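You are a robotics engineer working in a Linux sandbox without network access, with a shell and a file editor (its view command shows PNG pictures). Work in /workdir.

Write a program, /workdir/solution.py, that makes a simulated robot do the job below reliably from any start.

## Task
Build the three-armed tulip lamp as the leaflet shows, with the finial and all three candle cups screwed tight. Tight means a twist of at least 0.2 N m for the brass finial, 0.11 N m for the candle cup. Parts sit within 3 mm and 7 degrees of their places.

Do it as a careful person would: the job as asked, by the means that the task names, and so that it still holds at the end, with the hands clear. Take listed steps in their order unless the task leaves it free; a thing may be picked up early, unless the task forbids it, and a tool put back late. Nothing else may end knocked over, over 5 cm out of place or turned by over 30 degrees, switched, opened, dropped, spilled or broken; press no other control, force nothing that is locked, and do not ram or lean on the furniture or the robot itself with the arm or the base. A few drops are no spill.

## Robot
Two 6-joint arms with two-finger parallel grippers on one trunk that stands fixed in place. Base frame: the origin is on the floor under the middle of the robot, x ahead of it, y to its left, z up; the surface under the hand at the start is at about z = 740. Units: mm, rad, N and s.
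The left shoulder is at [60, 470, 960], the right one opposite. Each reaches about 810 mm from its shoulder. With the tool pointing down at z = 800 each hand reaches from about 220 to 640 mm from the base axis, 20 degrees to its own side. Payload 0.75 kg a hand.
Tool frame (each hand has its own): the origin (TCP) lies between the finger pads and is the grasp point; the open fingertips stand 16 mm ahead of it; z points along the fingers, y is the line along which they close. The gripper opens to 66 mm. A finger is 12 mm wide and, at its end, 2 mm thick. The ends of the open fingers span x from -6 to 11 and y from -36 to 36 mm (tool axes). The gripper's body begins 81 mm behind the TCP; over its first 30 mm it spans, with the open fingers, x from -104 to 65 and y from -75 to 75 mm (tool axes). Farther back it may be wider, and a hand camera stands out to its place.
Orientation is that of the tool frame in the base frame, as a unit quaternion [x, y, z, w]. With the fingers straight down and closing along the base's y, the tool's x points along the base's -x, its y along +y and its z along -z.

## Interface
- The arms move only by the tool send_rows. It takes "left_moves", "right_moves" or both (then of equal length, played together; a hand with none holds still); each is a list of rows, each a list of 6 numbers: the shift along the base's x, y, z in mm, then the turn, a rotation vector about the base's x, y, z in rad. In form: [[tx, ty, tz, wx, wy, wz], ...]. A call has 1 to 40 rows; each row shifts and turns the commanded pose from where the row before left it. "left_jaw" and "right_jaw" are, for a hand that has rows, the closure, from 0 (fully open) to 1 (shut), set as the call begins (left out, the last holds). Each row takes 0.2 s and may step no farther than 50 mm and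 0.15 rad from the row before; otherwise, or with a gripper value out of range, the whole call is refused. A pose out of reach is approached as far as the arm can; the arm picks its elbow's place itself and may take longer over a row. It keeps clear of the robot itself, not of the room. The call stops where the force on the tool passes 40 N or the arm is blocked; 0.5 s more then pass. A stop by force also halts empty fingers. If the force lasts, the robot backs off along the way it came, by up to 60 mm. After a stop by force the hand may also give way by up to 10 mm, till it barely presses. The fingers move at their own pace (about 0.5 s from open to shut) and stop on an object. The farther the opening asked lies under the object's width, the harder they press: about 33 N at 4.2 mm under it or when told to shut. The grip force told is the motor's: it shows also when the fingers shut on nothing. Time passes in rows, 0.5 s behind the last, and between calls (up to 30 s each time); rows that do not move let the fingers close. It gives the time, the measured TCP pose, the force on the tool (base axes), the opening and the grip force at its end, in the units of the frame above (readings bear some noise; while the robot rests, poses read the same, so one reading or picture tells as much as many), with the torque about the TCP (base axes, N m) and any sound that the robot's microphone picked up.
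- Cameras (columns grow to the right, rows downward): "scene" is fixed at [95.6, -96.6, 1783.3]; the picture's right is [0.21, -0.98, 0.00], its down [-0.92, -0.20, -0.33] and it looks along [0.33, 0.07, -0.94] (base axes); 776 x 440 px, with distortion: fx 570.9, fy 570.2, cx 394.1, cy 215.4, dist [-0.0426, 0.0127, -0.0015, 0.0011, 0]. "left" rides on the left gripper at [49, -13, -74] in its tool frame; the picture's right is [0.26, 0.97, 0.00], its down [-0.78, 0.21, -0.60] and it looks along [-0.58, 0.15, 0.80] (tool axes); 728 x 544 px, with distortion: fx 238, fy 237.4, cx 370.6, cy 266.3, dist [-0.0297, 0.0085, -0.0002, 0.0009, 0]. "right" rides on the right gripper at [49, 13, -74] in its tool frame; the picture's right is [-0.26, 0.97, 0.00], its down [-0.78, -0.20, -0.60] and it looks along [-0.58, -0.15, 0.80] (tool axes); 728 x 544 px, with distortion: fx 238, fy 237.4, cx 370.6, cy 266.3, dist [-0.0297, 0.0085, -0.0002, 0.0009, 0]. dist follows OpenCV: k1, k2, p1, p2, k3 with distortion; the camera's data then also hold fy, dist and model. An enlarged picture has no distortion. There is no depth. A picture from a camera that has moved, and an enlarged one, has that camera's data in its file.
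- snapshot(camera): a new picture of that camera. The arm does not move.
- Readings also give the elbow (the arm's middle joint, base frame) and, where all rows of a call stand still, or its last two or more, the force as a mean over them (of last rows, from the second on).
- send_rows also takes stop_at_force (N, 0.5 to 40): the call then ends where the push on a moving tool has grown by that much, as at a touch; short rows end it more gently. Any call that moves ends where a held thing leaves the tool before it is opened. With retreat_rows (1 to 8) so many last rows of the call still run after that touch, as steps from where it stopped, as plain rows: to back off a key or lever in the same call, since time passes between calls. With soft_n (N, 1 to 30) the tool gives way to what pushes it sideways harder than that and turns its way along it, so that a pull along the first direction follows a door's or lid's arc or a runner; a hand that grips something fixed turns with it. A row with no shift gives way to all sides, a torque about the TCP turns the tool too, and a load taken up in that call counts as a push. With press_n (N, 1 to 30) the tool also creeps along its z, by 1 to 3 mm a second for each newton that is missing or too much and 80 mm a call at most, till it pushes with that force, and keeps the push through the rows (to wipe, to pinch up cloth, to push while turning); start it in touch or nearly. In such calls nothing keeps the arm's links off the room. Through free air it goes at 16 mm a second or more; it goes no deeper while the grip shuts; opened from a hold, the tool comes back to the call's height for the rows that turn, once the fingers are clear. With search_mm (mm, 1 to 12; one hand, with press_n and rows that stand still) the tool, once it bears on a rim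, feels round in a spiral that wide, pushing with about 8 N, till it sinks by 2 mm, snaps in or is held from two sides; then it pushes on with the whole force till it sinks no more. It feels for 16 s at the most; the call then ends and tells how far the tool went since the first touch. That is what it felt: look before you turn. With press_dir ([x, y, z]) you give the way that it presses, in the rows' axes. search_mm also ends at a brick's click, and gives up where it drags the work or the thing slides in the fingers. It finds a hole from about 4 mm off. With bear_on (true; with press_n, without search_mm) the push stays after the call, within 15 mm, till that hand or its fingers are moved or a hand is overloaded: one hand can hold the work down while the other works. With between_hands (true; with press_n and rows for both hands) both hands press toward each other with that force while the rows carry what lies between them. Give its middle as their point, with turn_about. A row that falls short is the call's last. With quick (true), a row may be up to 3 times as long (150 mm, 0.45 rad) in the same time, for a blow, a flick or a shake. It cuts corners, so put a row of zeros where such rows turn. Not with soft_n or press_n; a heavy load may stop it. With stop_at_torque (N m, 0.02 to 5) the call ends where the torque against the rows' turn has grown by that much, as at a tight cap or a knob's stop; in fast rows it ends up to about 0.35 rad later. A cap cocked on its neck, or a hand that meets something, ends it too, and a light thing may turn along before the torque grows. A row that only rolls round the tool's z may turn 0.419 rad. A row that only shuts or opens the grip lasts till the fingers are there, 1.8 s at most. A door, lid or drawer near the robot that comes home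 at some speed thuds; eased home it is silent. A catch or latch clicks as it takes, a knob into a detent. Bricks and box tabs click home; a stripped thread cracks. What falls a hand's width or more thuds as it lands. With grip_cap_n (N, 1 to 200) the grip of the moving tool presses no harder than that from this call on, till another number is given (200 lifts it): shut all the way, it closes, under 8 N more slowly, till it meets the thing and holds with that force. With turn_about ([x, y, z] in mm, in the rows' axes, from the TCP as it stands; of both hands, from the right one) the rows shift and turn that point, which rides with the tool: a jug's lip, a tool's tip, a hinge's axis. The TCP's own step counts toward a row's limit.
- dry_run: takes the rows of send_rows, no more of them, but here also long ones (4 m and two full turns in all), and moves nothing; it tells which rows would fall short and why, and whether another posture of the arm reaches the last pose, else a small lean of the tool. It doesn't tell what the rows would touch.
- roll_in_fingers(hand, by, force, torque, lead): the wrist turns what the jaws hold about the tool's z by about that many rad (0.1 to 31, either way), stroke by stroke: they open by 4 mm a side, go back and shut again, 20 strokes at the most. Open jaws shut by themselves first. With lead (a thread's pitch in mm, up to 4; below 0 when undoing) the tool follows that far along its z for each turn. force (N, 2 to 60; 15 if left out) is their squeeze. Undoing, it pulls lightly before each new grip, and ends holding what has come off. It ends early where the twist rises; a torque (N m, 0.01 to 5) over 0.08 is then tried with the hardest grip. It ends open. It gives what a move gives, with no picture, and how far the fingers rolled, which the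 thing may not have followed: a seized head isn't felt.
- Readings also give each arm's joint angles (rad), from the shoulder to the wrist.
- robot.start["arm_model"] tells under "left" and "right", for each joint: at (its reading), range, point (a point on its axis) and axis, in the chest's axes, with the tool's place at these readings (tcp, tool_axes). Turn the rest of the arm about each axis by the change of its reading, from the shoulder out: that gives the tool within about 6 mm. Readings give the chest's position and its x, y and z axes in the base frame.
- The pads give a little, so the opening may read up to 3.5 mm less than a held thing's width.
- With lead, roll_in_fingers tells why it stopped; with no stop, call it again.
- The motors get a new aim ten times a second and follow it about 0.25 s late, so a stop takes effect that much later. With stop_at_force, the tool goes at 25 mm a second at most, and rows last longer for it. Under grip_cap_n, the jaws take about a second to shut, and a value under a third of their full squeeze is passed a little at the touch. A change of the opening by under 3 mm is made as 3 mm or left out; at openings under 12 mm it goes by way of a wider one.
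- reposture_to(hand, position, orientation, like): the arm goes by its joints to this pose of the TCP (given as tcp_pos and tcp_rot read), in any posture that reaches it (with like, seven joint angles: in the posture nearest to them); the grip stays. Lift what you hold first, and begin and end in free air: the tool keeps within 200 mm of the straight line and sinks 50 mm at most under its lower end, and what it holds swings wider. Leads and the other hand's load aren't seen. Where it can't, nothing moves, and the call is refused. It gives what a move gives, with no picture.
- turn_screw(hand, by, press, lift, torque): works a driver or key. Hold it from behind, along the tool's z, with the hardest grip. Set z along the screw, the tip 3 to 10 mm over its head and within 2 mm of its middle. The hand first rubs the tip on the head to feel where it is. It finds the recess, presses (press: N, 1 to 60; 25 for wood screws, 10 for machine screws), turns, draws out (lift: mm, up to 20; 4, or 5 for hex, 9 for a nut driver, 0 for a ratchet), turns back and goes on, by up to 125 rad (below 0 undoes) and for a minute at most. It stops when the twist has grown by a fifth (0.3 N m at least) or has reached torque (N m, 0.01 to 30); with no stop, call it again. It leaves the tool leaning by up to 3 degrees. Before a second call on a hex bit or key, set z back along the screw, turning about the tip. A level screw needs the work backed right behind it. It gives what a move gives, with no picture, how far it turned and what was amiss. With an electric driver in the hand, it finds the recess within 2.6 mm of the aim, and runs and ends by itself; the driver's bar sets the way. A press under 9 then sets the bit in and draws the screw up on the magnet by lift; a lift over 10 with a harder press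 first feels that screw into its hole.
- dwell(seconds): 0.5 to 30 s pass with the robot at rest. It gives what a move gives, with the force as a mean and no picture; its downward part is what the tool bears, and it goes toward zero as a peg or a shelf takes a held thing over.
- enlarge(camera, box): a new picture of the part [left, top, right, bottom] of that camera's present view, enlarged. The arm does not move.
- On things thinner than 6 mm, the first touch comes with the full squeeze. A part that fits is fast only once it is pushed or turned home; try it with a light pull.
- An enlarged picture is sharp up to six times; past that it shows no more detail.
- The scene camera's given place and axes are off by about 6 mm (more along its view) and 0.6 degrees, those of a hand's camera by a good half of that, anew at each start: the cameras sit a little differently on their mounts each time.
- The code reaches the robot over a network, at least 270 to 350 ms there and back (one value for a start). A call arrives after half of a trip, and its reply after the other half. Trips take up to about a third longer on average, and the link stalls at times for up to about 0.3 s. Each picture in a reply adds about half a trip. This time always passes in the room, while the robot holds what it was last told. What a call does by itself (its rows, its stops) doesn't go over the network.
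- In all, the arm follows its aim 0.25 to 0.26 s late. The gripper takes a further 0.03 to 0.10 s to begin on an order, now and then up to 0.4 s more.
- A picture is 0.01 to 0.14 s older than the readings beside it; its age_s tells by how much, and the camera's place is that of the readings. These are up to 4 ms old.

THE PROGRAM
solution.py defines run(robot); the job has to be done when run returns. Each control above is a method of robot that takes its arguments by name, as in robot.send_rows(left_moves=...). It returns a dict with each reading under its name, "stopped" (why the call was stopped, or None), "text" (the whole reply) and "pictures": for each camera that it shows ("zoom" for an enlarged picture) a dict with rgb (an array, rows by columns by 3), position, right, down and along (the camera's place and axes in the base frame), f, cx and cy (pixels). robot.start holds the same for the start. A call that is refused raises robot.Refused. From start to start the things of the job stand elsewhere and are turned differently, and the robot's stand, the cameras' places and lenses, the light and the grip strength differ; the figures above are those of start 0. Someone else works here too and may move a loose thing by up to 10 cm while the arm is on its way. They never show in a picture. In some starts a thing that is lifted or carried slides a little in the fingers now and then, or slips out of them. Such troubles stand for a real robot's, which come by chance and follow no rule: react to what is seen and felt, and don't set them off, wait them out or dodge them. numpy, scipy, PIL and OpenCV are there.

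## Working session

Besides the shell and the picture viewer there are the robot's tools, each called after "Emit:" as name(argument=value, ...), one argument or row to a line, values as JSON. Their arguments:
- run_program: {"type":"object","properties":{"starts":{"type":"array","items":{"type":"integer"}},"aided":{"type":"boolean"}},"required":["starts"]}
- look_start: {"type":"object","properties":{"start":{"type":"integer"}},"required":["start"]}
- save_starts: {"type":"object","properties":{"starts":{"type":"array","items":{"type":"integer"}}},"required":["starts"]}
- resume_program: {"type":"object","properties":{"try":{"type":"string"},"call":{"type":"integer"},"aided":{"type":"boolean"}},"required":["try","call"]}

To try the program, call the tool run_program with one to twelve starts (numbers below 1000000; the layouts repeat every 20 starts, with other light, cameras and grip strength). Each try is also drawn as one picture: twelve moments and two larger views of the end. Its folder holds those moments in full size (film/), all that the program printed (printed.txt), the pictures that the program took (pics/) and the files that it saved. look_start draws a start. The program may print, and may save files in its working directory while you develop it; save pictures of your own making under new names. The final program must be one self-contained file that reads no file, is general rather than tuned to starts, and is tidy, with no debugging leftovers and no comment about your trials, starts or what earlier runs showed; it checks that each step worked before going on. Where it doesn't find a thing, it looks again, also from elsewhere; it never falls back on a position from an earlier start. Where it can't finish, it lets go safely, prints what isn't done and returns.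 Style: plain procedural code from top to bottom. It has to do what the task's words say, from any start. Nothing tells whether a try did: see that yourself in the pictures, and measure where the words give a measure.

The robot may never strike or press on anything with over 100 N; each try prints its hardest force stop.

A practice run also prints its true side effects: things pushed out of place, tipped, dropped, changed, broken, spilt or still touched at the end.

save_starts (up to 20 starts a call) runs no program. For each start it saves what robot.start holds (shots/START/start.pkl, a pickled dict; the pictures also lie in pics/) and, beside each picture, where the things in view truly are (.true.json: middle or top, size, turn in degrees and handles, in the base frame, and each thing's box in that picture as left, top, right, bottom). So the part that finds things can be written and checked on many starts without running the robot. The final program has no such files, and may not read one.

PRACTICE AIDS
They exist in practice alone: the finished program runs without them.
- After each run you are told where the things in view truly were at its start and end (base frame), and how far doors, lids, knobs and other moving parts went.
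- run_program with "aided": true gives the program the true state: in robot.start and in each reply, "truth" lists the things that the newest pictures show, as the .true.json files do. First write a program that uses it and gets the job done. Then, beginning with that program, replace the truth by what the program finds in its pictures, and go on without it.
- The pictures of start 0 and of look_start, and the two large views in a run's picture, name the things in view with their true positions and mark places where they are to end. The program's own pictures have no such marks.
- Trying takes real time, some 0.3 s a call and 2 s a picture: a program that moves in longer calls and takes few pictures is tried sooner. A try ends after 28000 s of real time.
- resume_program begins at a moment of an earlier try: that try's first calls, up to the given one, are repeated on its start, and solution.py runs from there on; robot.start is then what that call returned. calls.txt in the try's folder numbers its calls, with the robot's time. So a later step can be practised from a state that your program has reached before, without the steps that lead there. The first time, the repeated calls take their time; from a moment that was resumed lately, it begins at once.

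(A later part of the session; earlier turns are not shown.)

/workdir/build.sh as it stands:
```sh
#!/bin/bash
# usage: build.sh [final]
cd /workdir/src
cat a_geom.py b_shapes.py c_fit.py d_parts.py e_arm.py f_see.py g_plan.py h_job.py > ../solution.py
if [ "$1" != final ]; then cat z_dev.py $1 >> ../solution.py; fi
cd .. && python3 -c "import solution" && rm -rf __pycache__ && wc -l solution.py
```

View /workdir/v/a.png

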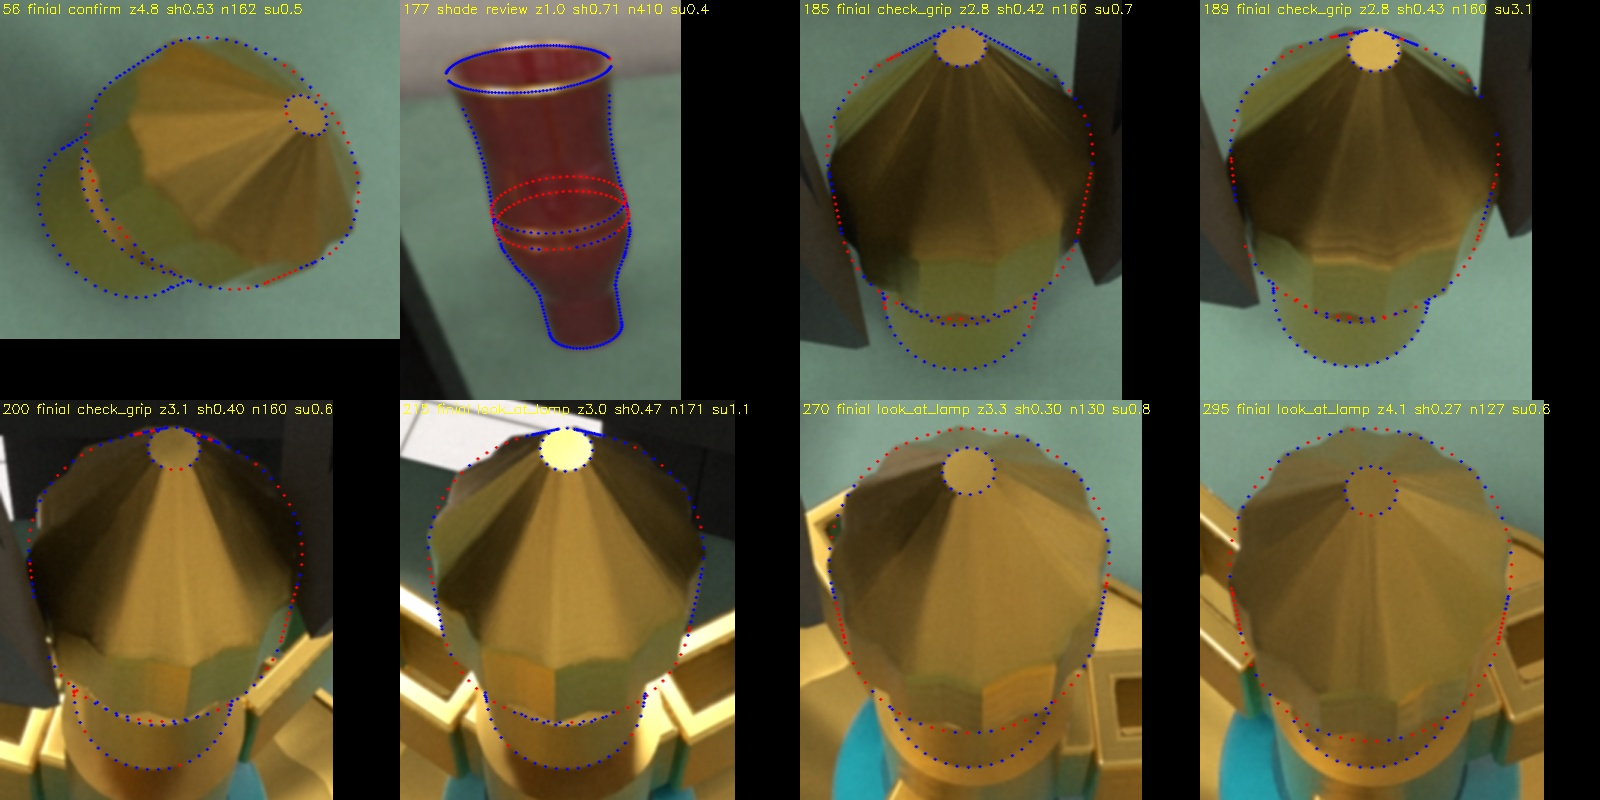

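```bash
cd /workdir && ./build.sh && wc -l src/*.py && cat src/a_geom.py src/b_shapes.py
```

```text
1634 solution.py
   105 src/a_geom.py
   161 src/b_shapes.py
   101 src/base0.py
   181 src/c_fit.py
   157 src/c_fit_old.py
   102 src/d_parts.py
   212 src/e_arm.py
    22 src/exp1.py
    14 src/exp2.py
    25 src/exp3.py
    23 src/exp4.py
    68 src/exp5.py
    58 src/exp6.py
    12 src/exp7.py
   283 src/f_see.py
   169 src/g_plan.py
   318 src/h_job.py
    21 src/logwrap.py
    24 src/resume_state.py
    47 src/x1.py
    52 src/x2.py
    22 src/x3.py
   103 src/z_dev.py
  2280 total
import cv2
import numpy as np
from scipy import ndimage
from scipy.interpolate import CubicSpline
from scipy.spatial import ConvexHull
from scipy.spatial.transform import Rotation

UP = np.array([0.0, 0.0, 1.0])
TABLE = 740.0
TABLE_COLOUR = np.array([104.0, 130.0, 112.0])
deg = np.radians


# ---------------------------------------------------------------- poses

def turn(v):
    """Rotation matrix of a rotation vector."""
    return cv2.Rodrigues(np.asarray(v, float))[0]


def rotvec(R):
    return Rotation.from_matrix(R[:3, :3]).as_rotvec()


def pose(p=(0, 0, 0), R=np.eye(3)):
    T = np.eye(4)
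    T[:3, :3], T[:3, 3] = R, p
    return T


def upright(x, y, z, yaw=0.0):
    return pose((x, y, z), turn((0, 0, yaw)))


def inv(T):
    return pose(-T[:3, :3].T @ T[:3, 3], T[:3, :3].T)


def carry(T, X):
    return np.asarray(X, float) @ T[:3, :3].T + T[:3, 3]


def unit(v):
    return v / np.maximum(np.linalg.norm(v, axis=-1, keepdims=True), 1e-9)


def wrap(a, period=2 * np.pi):
    return (a + period / 2) % period - period / 2


def yaw_of(T):
    return np.arctan2(T[1, 0], T[0, 0])


def lean_of(T):
    return np.arccos(np.clip(T[2, 2], -1, 1))


def swing(a, b):
    """The shortest rotation that takes direction a to direction b."""
    axis = np.cross(a, b)
    return turn(unit(axis) * np.arctan2(np.linalg.norm(axis), a @ b))


def nudged(T, step):
    """T shifted by step[:3] and turned by step[3:], both in its own axes."""
    return T @ pose(step[:3], turn(step[3:]))


def difference(A, B):
    """The step that nudges A into B."""
    D = inv(A) @ B
    return np.r_[D[:3, 3], rotvec(D)]



def both(R):
    """A rotation acting on steps (shift and turn)."""
    return np.kron(np.eye(2), R[:3, :3])


def lever(a, b):
    """Takes a small step of a rigid body, given at its point a, to its point b."""
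    M = np.eye(6)
    M[:3, 3:] = np.cross(np.eye(3), b - a).T
    return M


def moved(T, step):
    """T shifted by step[:3] and turned by step[3:], both in the outer axes."""
    return pose(T[:3, 3] + step[:3], turn(step[3:]) @ T[:3, :3])


def step_between(A, B):
    """The step that moves A into B."""
    return np.r_[B[:3, 3] - A[:3, 3], rotvec(B[:3, :3] @ A[:3, :3].T)]


def raised(T, height):
    return pose(T[:3, 3] + height * UP, T[:3, :3])


def pointing_down(yaw, tilt=0.0):
    """The tool's axes with the camera looking toward the azimuth yaw and the fingers leaning that way by tilt."""
    return turn((0, 0, yaw)) @ turn((0, -tilt, 0)) @ np.diag([-1.0, 1.0, -1.0])

# ---------------------------------------------------------------- shapes
# A shape holds sharp edges (point, direction), pairs of neighbouring surface points
# with their normals (the outline passes between them) and solids that hide things.

def shape(edges=(), skins=(), solids=()):
    pairs = []
    for X, N in skins:
        grid = np.concatenate([X, N], -1)
        pairs.append(np.concatenate([grid[1:], grid[:-1]], -1).reshape(-1, 12))
        pairs.append(np.concatenate([grid[:, 1:], grid[:, :-1]], -1).reshape(-1, 12))
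    return dict(edges=np.vstack([np.zeros((0, 6)), *edges]),
                pairs=np.vstack([np.zeros((0, 12)), *pairs]), solids=list(solids))


def joined(*pieces):
    """One shape out of (shape, pose) pieces."""
    edges, pairs, solids = [], [], []
    for s, T in pieces:
        for rows, out in ((s['edges'], edges), (s['pairs'], pairs)):
            v = rows.reshape(-1, 2, 3) @ T[:3, :3].T
            v[:, 0] += T[:3, 3]
            out.append(v.reshape(rows.shape))
        solids += [(T @ S, lo, hi, depth) for S, lo, hi, depth in s['solids']]
    return dict(edges=np.vstack(edges), pairs=np.vstack(pairs), solids=solids)


def line(a, b, gap=1.2):
    a, b = np.array(a, float), np.array(b, float)
    n = max(1, int(np.linalg.norm(b - a) / gap))
    X = a + (b - a) * ((np.arange(n) + 0.5) / n)[:, None]
    return np.c_[X, np.tile(unit(b - a), (n, 1))]


def ring(r, z, gap=1.2):
    a = np.linspace(0, 2 * np.pi, int(np.clip(2 * np.pi * r / gap, 16, 160)), endpoint=False)
    return np.c_[r * np.cos(a), r * np.sin(a), z + 0 * a, -np.sin(a), np.cos(a), 0 * a]


def depth_map(mask, corner, cell):
    """A function that tells how deep points (a, b) lie within a drawn figure."""
    depth = (ndimage.distance_transform_edt(mask) * cell - cell / 2).astype(np.float32)

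    def depth_at(a, b):
        i = np.clip(np.rint((b - corner[1]) / cell).astype(int), 0, depth.shape[0] - 1)
        j = np.clip(np.rint((a - corner[0]) / cell).astype(int), 0, depth.shape[1] - 1)
        return depth[i, j]
    return depth_at


def lathe(profile, rings=(), gap=1.2):
    """A turned solid. The (r, z) profile runs counterclockwise; rings lists its crisp corners."""
    P = np.array(profile, float)
    along = np.diff(P, axis=0)
    normal = unit(np.c_[along[:, 1], -along[:, 0]])
    rows = []
    for i, n in enumerate(normal):
        count = max(1, int(np.linalg.norm(along[i]) / gap))
        rows += [np.r_[P[i] + along[i] * (k + 0.5) / count, n] for k in range(count)]
        if i + 1 < len(normal) and i + 1 not in rings and n[0] * normal[i + 1, 1] > n[1] * normal[i + 1, 0]:
            rows += [np.r_[P[i + 1], n], np.r_[P[i + 1], normal[i + 1]]]
        else:
            rows.append(np.full(4, np.nan))
    r, z, nr, nz = np.array(rows).T[:, :, None]
    a = np.linspace(0, 2 * np.pi, 73)
    skin = (np.stack([r * np.cos(a), r * np.sin(a), z + 0 * a], -1),
            np.stack([nr * np.cos(a), nr * np.sin(a), nz + 0 * a], -1))
    cell, (r1, z1), z0 = 0.125, P.max(0), P[:, 1].min()
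    corner = np.array([-2.0, z0 - 1])
    mask = np.zeros((int((z1 - z0 + 2) / cell), int((r1 + 3) / cell)), np.uint8)
    figure = np.where(P == [0, np.inf], -2, P)
    cv2.fillPoly(mask, [np.rint((figure - corner) / cell).astype(np.int32)], 1)
    depth_at = depth_map(mask, corner, cell)
    solid = (pose(), (-r1, -r1, z0), (r1, r1, z1), lambda X: depth_at(np.hypot(X[..., 0], X[..., 1]), X[..., 2]))
    return shape([ring(*P[i], gap) for i in rings], [skin], [solid])


def rectangle(lo, hi, z, inset=0.0):
    """The four sides of a level rectangle, short of its corners by inset."""
    (x0, y0), (x1, y1) = lo[:2], hi[:2]
    return [line((x0 + inset, y, z), (x1 - inset, y, z)) for y in (y0, y1)] + \
           [line((x, y0 + inset, z), (x, y1 - inset, z)) for x in (x0, x1)]


def block(lo, hi, radius):
    """A box with rounded edges."""
    lo, hi = np.array(lo, float), np.array(hi, float)
    middle, half = (lo + hi) / 2, (hi - lo) / 2 - radius
    skins = []
    for i in range(3):
        j, k = (i + 1) % 3, (i + 2) % 3
        for a0 in np.arange(4) * np.pi / 2:
            a = a0 + np.linspace(0, np.pi / 2, 5)
            t = np.linspace(-half[i], half[i], max(2, int(2 * half[i] / 1.2)))
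            X, N = np.zeros((2, len(t), 5, 3))
            N[..., j], N[..., k] = np.cos(a), np.sin(a)
            X[..., i] = t[:, None]
            X[..., j], X[..., k] = np.sign(np.cos(a[2])) * half[j], np.sign(np.sin(a[2])) * half[k]
            skins.append((middle + X + radius * N, N))

    def depth(X):
        return radius - np.linalg.norm(np.maximum(abs(X - middle) - half, 0), axis=-1)
    return shape(skins=skins, solids=[(pose(), lo, hi, depth)])


def tube(path, radius):
    """A round tube along a path of (x, z) points."""
    P = np.array(path, float)
    along = unit(np.gradient(P, axis=0))
    a = np.linspace(0, 2 * np.pi, 25)
    N = np.stack([-along[:, 1:] * np.cos(a), np.sin(a) + 0 * along[:, 1:], along[:, :1] * np.cos(a)], -1)
    X = np.c_[P[:, 0], 0 * P[:, 0], P[:, 1]][:, None] + radius * N
    cell, corner, far = 0.125, P.min(0) - radius - 1, P.max(0) + radius + 1
    mask = np.ones(((far - corner) / cell).astype(int)[::-1], np.uint8)
    cv2.polylines(mask, [np.rint((P - corner) / cell).astype(np.int32)], False, 0)
    away = depth_map(mask, corner, cell)
    solid = (pose(), (corner[0], -radius, corner[1]), (far[0], radius, far[1]),
             lambda X: radius - np.hypot(away(X[..., 0], X[..., 2]), X[..., 1]))
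    return shape(skins=[(X, N)], solids=[solid])


def hull(points):
    """A convex solid that only hides things."""
    points = np.array(points, float)
    planes = np.unique(ConvexHull(points).equations.round(5), axis=0)
    return shape(solids=[(pose(), points.min(0), points.max(0), lambda X: -(X @ planes[:, :3].T + planes[:, 3]).max(-1))])


def blocked(X, way, solids, start, end, sink):
    """Which of the lines from X along way, between start and end, sink that deep into a solid."""
    out = np.zeros(len(X), bool)
    for S, lo, hi, depth in solids:
        P, W = (X - S[:3, 3]) @ S[:3, :3], way @ S[:3, :3] + 1e-9
        t0, t1 = (np.array(lo) - P) / W, (np.array(hi) - P) / W
        near, far = np.maximum(np.minimum(t0, t1).max(1), start), np.minimum(np.maximum(t0, t1).min(1), end)
        test = np.flatnonzero((far > near) & ~out)
        if len(test):
            length = (far - near)[test, None]
            t = near[test, None] + length * np.linspace(0, 1, int(np.clip(length.max(), 4, 70))) ** 1.4
            out[test] = depth(P[test, None] + t[..., None] * W[test, None]).max(1) > sink
    return out


def outline(model, eye, others=()):
    """The visible edge points of a shape, the direction across the edge at each,
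    and whether the shape ends there in that direction."""
    A, B = model['pairs'][:, :6], model['pairs'][:, 6:]
    a, b = (np.einsum('ij,ij->i', P[:, 3:], eye - P[:, :3]) for P in (A, B))
    k = np.flatnonzero(a * b < 0)
    rim = A[k] + (B[k] - A[k]) * (a[k] / (a[k] - b[k]))[:, None]
    rim = rim[np.unique(np.rint(rim[:, :3] / 0.7), axis=0, return_index=True)[1]]
    edges = model['edges']
    across = np.cross(edges[:, 3:], unit(eye - edges[:, :3]))
    clear = np.linalg.norm(across, axis=1) > 0.25
    X = np.vstack([rim[:, :3], edges[clear, :3]])
    N = unit(np.vstack([rim[:, 3:], across[clear]]))
    way = unit(eye - X)
    seen = ~blocked(X, way, list(others) + model['solids'], 0.3, np.linalg.norm(eye - X, axis=1), 0.22)
    X, N, way = X[seen], N[seen], way[seen]
    ahead, behind = (blocked(X + side * N, way, model['solids'], -150, 4, 0) for side in (0.8, -0.8))
    return X, np.where((ahead & ~behind)[:, None], -N, N), ahead != behind
```

```bash
cd /workdir && cat src/c_fit.py src/d_parts.py
```

```text
# ---------------------------------------------------------------- fitting shapes to pictures
# A view is an undistorted, colour-balanced picture with its lens. An item is (shape, material, pose).
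# Poses in this section are in the camera's frame.

def chroma(image):
    image = image + 6
    return np.log(image[..., 0] / image[..., 1]), np.log(image[..., 2] / image[..., 1])


def colour_balance(rgb):
    """The gains that give the green table top its standard colour."""
    image = cv2.GaussianBlur(rgb.astype(np.float32), (0, 0), 1.0)
    red, blue = chroma(image)
    table = (red < -0.08) & (red > -0.45) & (blue < 0) & (blue > -0.35) & (image[..., 1] > 64)
    return TABLE_COLOUR / np.median(image[table], 0) if table.mean() > 0.02 else np.ones(3)


def view_of(picture, gains):
    rgb = picture['rgb']
    f, cx, cy = picture['f'], picture['cx'], picture['cy']
    if 'dist' in picture:
        lens = np.array([[f, 0, cx], [0, picture['fy'], cy], [0, 0, 1]])
        plain = np.array([[f, 0, cx], [0, f, cy], [0, 0, 1]])
        rgb = cv2.undistort(rgb, lens, np.array(picture['dist'], float), None, plain)
    axes = Rotation.from_matrix(np.array([picture['right'], picture['down'], picture['along']]).T).as_matrix()
    return dict(image=cv2.GaussianBlur((rgb * gains).astype(np.float32), (0, 0), 0.8), f=f, centre=np.array([cx, cy]),
                size=np.array(rgb.shape[1::-1]), told=pose(picture['position'], axes))


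def likeness(view, material):
    """How much each pixel looks like the material, from 0 to 1."""
    def above(x, width):
        return np.clip(0.5 + x / (2 * width), 0, 1)

    if material not in view:
        red, blue = chroma(view['image'])
        light = view['image'].max(-1)
        if material == 'brass':
            like = np.maximum(above(-blue - 0.42, 0.15) * above(-blue - 0.9 * red - 0.05, 0.12),
                              above(light - 235, 15) * above(red + 0.03, 0.03) * above(-blue - 0.06, 0.04))
        elif material == 'copper':
            like = above(red - 0.08, 0.1) * above(-blue - 0.15, 0.08) * above(blue + 1.2 * red + 0.5, 0.15)
        elif material == 'glass':
            like = above(red + 0.02, 0.1) * above(red - 0.2 + above(light - 50, 10) * above(150 - light, 30) * 0.25, 0.08)
        elif material == 'gilt':
            like = cv2.GaussianBlur(view['image'][..., 1] - 1.1 * view['image'][..., 2], (0, 0), 1.3) / 40
        elif material == 'turquoise':
            like = above(-red - 0.42, 0.12) * above(blue + 0.14, 0.06)
        elif material == 'wax':
            like = above(red + 0.11, 0.05) * above(0.14 - red, 0.05) * above(blue + 0.3, 0.08) * above(light - 85, 20)
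        else:
            like = above(red + 0.12, 0.05) * above(0.25 - abs(blue), 0.1) * above(85 - light, 15)
        view[material] = like.astype(np.float32)
    return view[material]


def project(view, X):
    return view['centre'] + view['f'] * X[..., :2] / np.maximum(X[..., 2:], 1e-3)


def ray(view, uv):
    uv = np.asarray(uv, float)
    return np.concatenate([(uv - view['centre']) / view['f'], np.ones(uv.shape[:-1] + (1,))], -1)


def in_picture(view, uv, margin=4):
    return ((uv > margin) & (uv < view['size'] - 1 - margin)).all(-1)


def sample(image, at):
    at = at.astype(np.float32)
    return cv2.remap(image, at[..., 0], at[..., 1], cv2.INTER_LINEAR, borderMode=cv2.BORDER_REPLICATE)


def solids_of(items, T=np.eye(4)):
    return [(T @ at @ S, *rest) for model, _, at in items for S, *rest in model['solids']]


def drawn(view, items, T, others=()):
    """The outline of items that stand in the frame T: for each item its material and its points,
    the directions across them and where it ends. Others are items that may hide them."""
    out = []
    for model, material, at in items:
        back = inv(T @ at)
        X, N, outer = outline(model, back[:3, 3], solids_of(others, back))
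        X, N = carry(at, X), N @ at[:3, :3].T
        keep = in_picture(view, project(view, carry(T, X)))
        if keep.any():
            out.append((material, X[keep], N[keep], outer[keep] | (material == 'gilt')))
    return out


def edges_across(view, material, uv, across, outer, reach):
    """The edges (for gilt, the thin lines) on a short line across each pixel:
    their offsets and how well they suit (0 to 1)."""
    k = np.arange(-reach - 3, reach + 4)
    lines = [uv[:, None] + side * across[:, None, ::-1] * [1, -1] + k[:, None] * across[:, None] for side in (-2, 0, 2)]
    colour = sum(sample(view['image'], at) for at in lines) / 3
    like = sum(sample(likeness(view, material), at) for at in lines) / 3
    height = like[:, 2:-2] if material == 'gilt' else np.linalg.norm(colour[:, 3:-1] - colour[:, 1:-3], axis=-1) / 2
    left, mid, right = height[:, :-2], height[:, 1:-1], height[:, 2:]
    peak = (mid > left) & (mid >= right)
    offset = k[3:-3] + np.where(peak, (right - left) / np.maximum(2 * (2 * mid - left - right), 1e-6), 0)
    if material == 'gilt':
        contrast, suit = np.maximum(mid - (like[:, :-6] + like[:, 6:]) / 2 - 0.015, 0) / 0.04, 1.0
    else:
        contrast = np.maximum(mid - 0.7, 0) / (1.0 + 0.025 * colour[:, 3:-3].mean(-1))
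        inside, outside = np.maximum(like[:, :-6], like[:, 1:-5]), like[:, 6:]
        suit = np.where(outer[:, None], (0.05 + 0.95 * inside) * (1 - 0.65 * outside), 0.35 * (inside + outside))
    return offset, peak * suit * contrast ** 2 / (1 + contrast ** 2)


def slide(view, items, T, others, reach, count=1):
    """The poses, shifted across the view by up to reach pixels, at which the outline encloses
    its colour best, each after its score (1 at the most)."""
    reach, points = int(reach), []
    score = np.zeros((2 * reach + 1, 2 * reach + 1), np.float32)
    for material, X, N, outer in drawn(view, items[:1], T, others):
        C, across = carry(T, X[outer]), unit((N[outer] @ T[:3, :3].T)[:, :2])
        like = np.pad(cv2.GaussianBlur(likeness(view, material), (0, 0), 1.5), reach + 4, mode='edge')
        for side, weight in ((-3, 1.0), (3, -0.6)):
            for u, v in np.rint(project(view, C) + side * across).astype(int) + 4:
                score += weight * like[v:v + 2 * reach + 1, u:u + 2 * reach + 1]
        points += list(C)
    if len(points) < 10:
        return []
    peaks = np.argwhere((score == ndimage.maximum_filter(score, 11)) & (score > 0.15 * len(points)))
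    peaks = peaks[np.argsort(-score[tuple(peaks.T)])[:count]]
    middle = np.mean(points, 0)
    at = project(view, middle)
    return [(score[tuple(p)] / len(points), pose((ray(view, at + p[::-1] - reach) - ray(view, at)) * middle[2]) @ T)
            for p in peaks]


def refine(view, items, T, others, expected, doubt, blur):
    """Draws the outline of items onto the edges in the view by moving their frame T, which is held
    to the expected pose by the covariance doubt (mm and rad in its own axes). Gives the pose, the
    share of the outline that lies on edges, and what the picture alone tells about the pose."""
    hold = np.linalg.inv(doubt)
    result = dict(pose=T, share=0.0, count=0, information=np.zeros((6, 6)))
    finest = max(1.0, 0.2 * view['f'] / max(np.linalg.norm(T[:3, 3]), 60))
    for sigma in np.maximum(blur, 0.9 * finest):
        rows = []
        for material, X, N, outer in drawn(view, items, T, others):
            C, across = carry(T, X), unit((N @ T[:3, :3].T)[:, :2])
            g = (np.c_[across, -(across * C[:, :2]).sum(1) / C[:, 2]] * view['f'] / C[:, 2:]) @ T[:3, :3]
            rows.append((np.c_[g, np.cross(X, g)], outer,
                         *edges_across(view, material, project(view, C), across, outer, int(2.5 * sigma + 1))))
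        if not rows:
            break
        J, outer, offset, strength = (np.concatenate(v) for v in zip(*rows))
        trust = np.where(outer, 1.0, np.clip(2.0 / sigma, 0, 1) ** 2) / (2.0 * sigma) ** 2
        step, off = np.zeros(6), difference(expected, T)
        for _ in range(4):
            miss = offset - (J @ step)[:, None]
            w = strength * np.exp(-0.5 * (miss / sigma) ** 2)
            total = w.sum(1)
            weighted = J.T * (trust * total / (total + 0.2))
            step = np.linalg.solve(weighted @ J + hold, weighted @ ((w * offset).sum(1) / (total + 1e-9)) - hold @ off)
        T = nudged(T, step)
        met = (strength * np.exp(-0.5 * (miss / (1.2 * finest)) ** 2)).max(1)
        result = dict(pose=T, share=met.sum() / np.where(outer, 1, 0.7).sum(), count=len(J), information=weighted @ J)
    return result


def best_fit(view, items, middle, expected, doubt, others):
    """Fits items near their expected pose, searching as widely as the doubt about it calls for."""
    at = carry(expected, middle)
    G = (expected[:3, :3] @ lever(np.zeros(3), middle)[:3])[:2] * view['f'] / max(at[2], 30)
    pixels = np.sqrt(np.linalg.eigvalsh(G @ doubt @ G.T)[-1])
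    starts = [(expected, np.clip(1.5 * pixels, 2.5, 9))]
    if pixels > 4:
        starts += [(T, 5) for _, T in slide(view, items, expected, others, min(3 * pixels, 150), 2)]
    results = [refine(view, items, T, others, expected, doubt, np.r_[np.geomspace(blur, 0.9, int(3 + blur / 2)), 0.9])
               for T, blur in starts]
    for result in results:
        result['step'] = difference(expected, result['pose'])
        result['surprise'] = np.sqrt(result['step'] @ np.linalg.solve(doubt, result['step']))
    return max(results, key=lambda result: result['share'] - 0.015 * result['surprise'])


# ---------------------------------------------------------------- the lamp's parts and the gripper

def corners(lo, hi):
    return np.array([(x, y, z) for x in (lo[0], hi[0]) for y in (lo[1], hi[1]) for z in (lo[2], hi[2])], float)


def foot_shape():
    body = lathe([(0, 0), (68, 0), (68, 4), (66, 7), (48, 12.6), (15, 25.5), (9.2, 36), (15, 45.5), (9, 53.7), (14, 58.5),
                  (14, 60), (4, 60), (4, 119), (3.88, 119.5), (3.88, 130), (3.05, 130.5), (3.05, 132), (0, 132)],
                 rings=(1, 10, 16), gap=1.5)
    return joined((body, pose()), (shape([ring(65, 7.2, 2), ring(66.3, 7.2, 2)]), pose()))


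def bead_shape():
    half = [(4.5, 1.5), (6, 0), (12, 0), (14.5, 3), (17, 6), (18.4, 9), (18.95, 12)]
    return lathe(half + [(19, 14)] + [(r, 28 - z) for r, z in half[::-1]] + half[:1], rings=(0, 1, 2, 12, 13, 14))


def hub_shape():
    lo, hi = (13.7, -6.75, 0), (34.4, 6.75, 20)
    socket = joined((block(lo, hi, 0.45), pose()), (hull(corners((9, -5, 0), (13.7, 5, 19.5))), pose()),
                    (shape(rectangle((16.7, -3.3), (31.4, 3.3), 20, 0.8) + rectangle(lo, hi, 19.7, 1.2)), pose()))
    body = lathe([(4.4, 0), (11, 0), (11, 32), (4.4, 32), (4.4, 0)], rings=(1, 2, 3))
    return joined((body, pose()), *[(socket, upright(0, 0, 0, deg(a))) for a in (0, 120, 240)])


def arm_shape():
    """The origin lies where the tenon meets the head; x points to the stud."""
    knots = np.array([(0.1, 10.7), (1.8, 14), (6.5, 22.5), (13, 25.3), (24.8, 21.4), (30.2, 10), (33, -1), (38.4, -9.8),
                      (51, -13), (67.7, -9.7), (70.9, 1), (70.8, 13)])
    length = np.r_[0, np.cumsum(np.linalg.norm(np.diff(knots, axis=0), axis=1))]
    curve = tube(CubicSpline(length, knots)(np.arange(0, length[-1], 1.2)), 4.7)
    collar = lathe([(0, 14.2), (6, 14.2), (9, 17), (9, 21), (2.9, 21), (2.9, 31.8), (1.95, 33), (0, 33)], rings=(2, 3, 6))
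    return joined((block((-6.2, -2, -19), (6.2, 2, 0), 1.2), pose()), (block((-9.8, -5.4, 0), (9.8, 5.4, 11.7), 2.6), pose()),
                  (curve, pose()), (collar, pose((71, 0, 0))))


def shade_pieces():
    wall = [(0, 0), (17.5, 0), (17.5, 20), (19.8, 27), (24.3, 35), (27.4, 43), (27.5, 52), (25.8, 62), (24.8, 72), (25, 82), (26.6, 91)]
    glass = dict(lathe(wall, rings=(1,), gap=1.6), solids=lathe(wall + [(29.5, 99), (0, 99)])['solids'])
    return [(glass, 'glass'), (shape([ring(28.7, 99.2), ring(27.75, 49.6, 3), ring(27.35, 55.5, 3)]), 'gilt')]


def part(pieces, count, side, grip, pad, width, squeeze, entry, tilts, period=0.0, thread=0.0, tight=0.0):
    """grip is the point of the part that is held, pad the point of the tool that holds it,
    entry the height over its seat at which the part first meets the lamp, thread that at which its thread
    catches, tight the twist that it needs, period the angle after which it looks the same (0 for a round part)."""
    cloud = np.vstack([np.vstack([s['pairs'][:, :3], s['edges'][:, :3]]) for s, _ in pieces])
    cloud = cloud[np.isfinite(cloud).all(1)]
    cloud = cloud[np.unique(np.rint(cloud / 4), axis=0, return_index=True)[1]]
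    middle = (cloud.min(0) + cloud.max(0)) / 2 * ((1, 0, 1) if period > np.pi else (0, 0, 1))
    return dict(items=[(s, material, pose()) for s, material in pieces], material=pieces[0][1], cloud=cloud, middle=middle,
                radius=np.linalg.norm((cloud - middle)[:, :2], axis=1).max(), count=count, side=side, grip=np.array(grip, float),
                pad=np.array(pad, float), width=width, squeeze=squeeze, entry=entry, tilts=deg(tilts), period=period,
                thread=thread, tight=tight)


LEANS = (0, 10, -10, 20, -20, 30, 40)
PARTS = {
    'foot': part([(foot_shape(), 'brass')], 1, 'right', (0, 0, 74), (3, 0, 8), 8, 200, 0, LEANS),
    'bead': part([(bead_shape(), 'turquoise')], 1, 'right', (0, 0, 14), (3, 0, 8), 38, 25, 72, LEANS),
    'hub': part([(hub_shape(), 'brass')], 1, 'right', (26, 0, 12), (3.5, 0, 7), 13.5, 200, 44, LEANS, deg(120)),
    'finial': part([(lathe([(0, 0), (9, 0), (9, 13), (6, 17), (12.2, 22.3), (12.2, 33.5), (2.05, 48), (0, 48)],
                           rings=(1, 2, 6)), 'brass')], 1, 'right', (0, 0, 28), (0, 0, 6), 24.4, 25, 12, (0,), thread=7, tight=0.2),
    'arm': part([(arm_shape(), 'brass')], 3, 'left', (3, 0, 7), (3.5, 0, 11.5), 10.8, 200, 19, LEANS, deg(360)),
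    'pan': part([(lathe([(3.4, 0), (16, 0), (27, 4), (27, 12), (24, 12), (24, 5.6), (13, 3), (3.4, 3), (3.4, 0)],
                        rings=(1, 2, 3, 4, 5, 7)), 'copper')], 3, 'left', (0, 0, 8.5), (3.5, 0, 11), 54, 20, 12, LEANS),
    'cup': part([(lathe([(0, 0), (11, 0), (8.5, 9), (19, 13), (19, 16), (14, 16), (14, 36), (13, 38), (11.9, 38), (10.7, 37),
                         (10.7, 16), (0, 16)], rings=(1, 3, 4, 5, 7, 8)), 'brass')], 3, 'right', (0, 0, 28), (0, 0, 7), 28, 25, 9, (0,), thread=5, tight=0.11),
    'candle': part([(lathe([(0, 0), (8.5, 0), (10, 2), (10, 67.8), (8, 70), (0, 70)], rings=(3, 4)), 'wax')],
                   3, 'left', (0, 0, 50), (3, 0, 5), 20, 15, 22, LEANS),
    'shade': part(shade_pieces(), 3, 'right', (0, 0, 99), (3, 0, 0), 59, 15, 77, LEANS),
}
# The wooden racks, in the frame of a part that stands in them, and that frame's height.
RACKS = {'arm': (776.0, [corners((-11, -8, -26), (11, 8, -0.5)), corners((-15, -28, -36), (15, 28, -26))]),
         'candle': (745.0, [corners((-17, -17, -5), (17, 17, 17))])}
GRIPPER_BODY = [corners((-35, -75, -130), (35, 75, -81)), corners((-104, -32, -140), (65, 32, -81)),
                corners((35, -28, -95), (66, 28, -66)), corners((-40, -40, -230), (40, 40, -130))]


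def finger_corners(width):
    """For each finger the corners of its tip, its waist and its root."""
    tip = [(-1.4, -0.1, 16), (8.85, -0.1, 16), (8.85, 0.8, 16), (-1.4, 0.8, 16)]
    waist = [(-15.5, 3.67, -25), (17, 3.67, -25), (17, 18.5, -25), (-15.5, 18.5, -25)]
    root = [(x, y, z) for x, z in ((-23, -52), (26, -52), (-16, -72), (20, -72)) for y in (6, 28)]
    return [[(np.array(P) + (0, width / 2, 0)) * (1, side, 1) for P in (tip, waist, root)] for side in (1, -1)]


def finger_items(width, T=np.eye(4)):
    items = []
    for tip, waist, root in finger_corners(width):
        edges = [line(tip[0], waist[0]), line(tip[2], waist[2]), line(tip[0], tip[1], 0.5)]
        items.append((shape(edges, solids=hull(np.r_[tip, waist])['solids'] + hull(np.r_[waist, root])['solids']), 'black', T))
    return items


def gripper_hulls(width):
    """The convex pieces of the gripper: corners and face planes."""
    pieces = GRIPPER_BODY + [P for tip, waist, root in finger_corners(width) for P in (np.r_[tip, waist], np.r_[waist, root])]
    return [(P, np.unique(ConvexHull(P).equations.round(4), axis=0)) for P in pieces]
```

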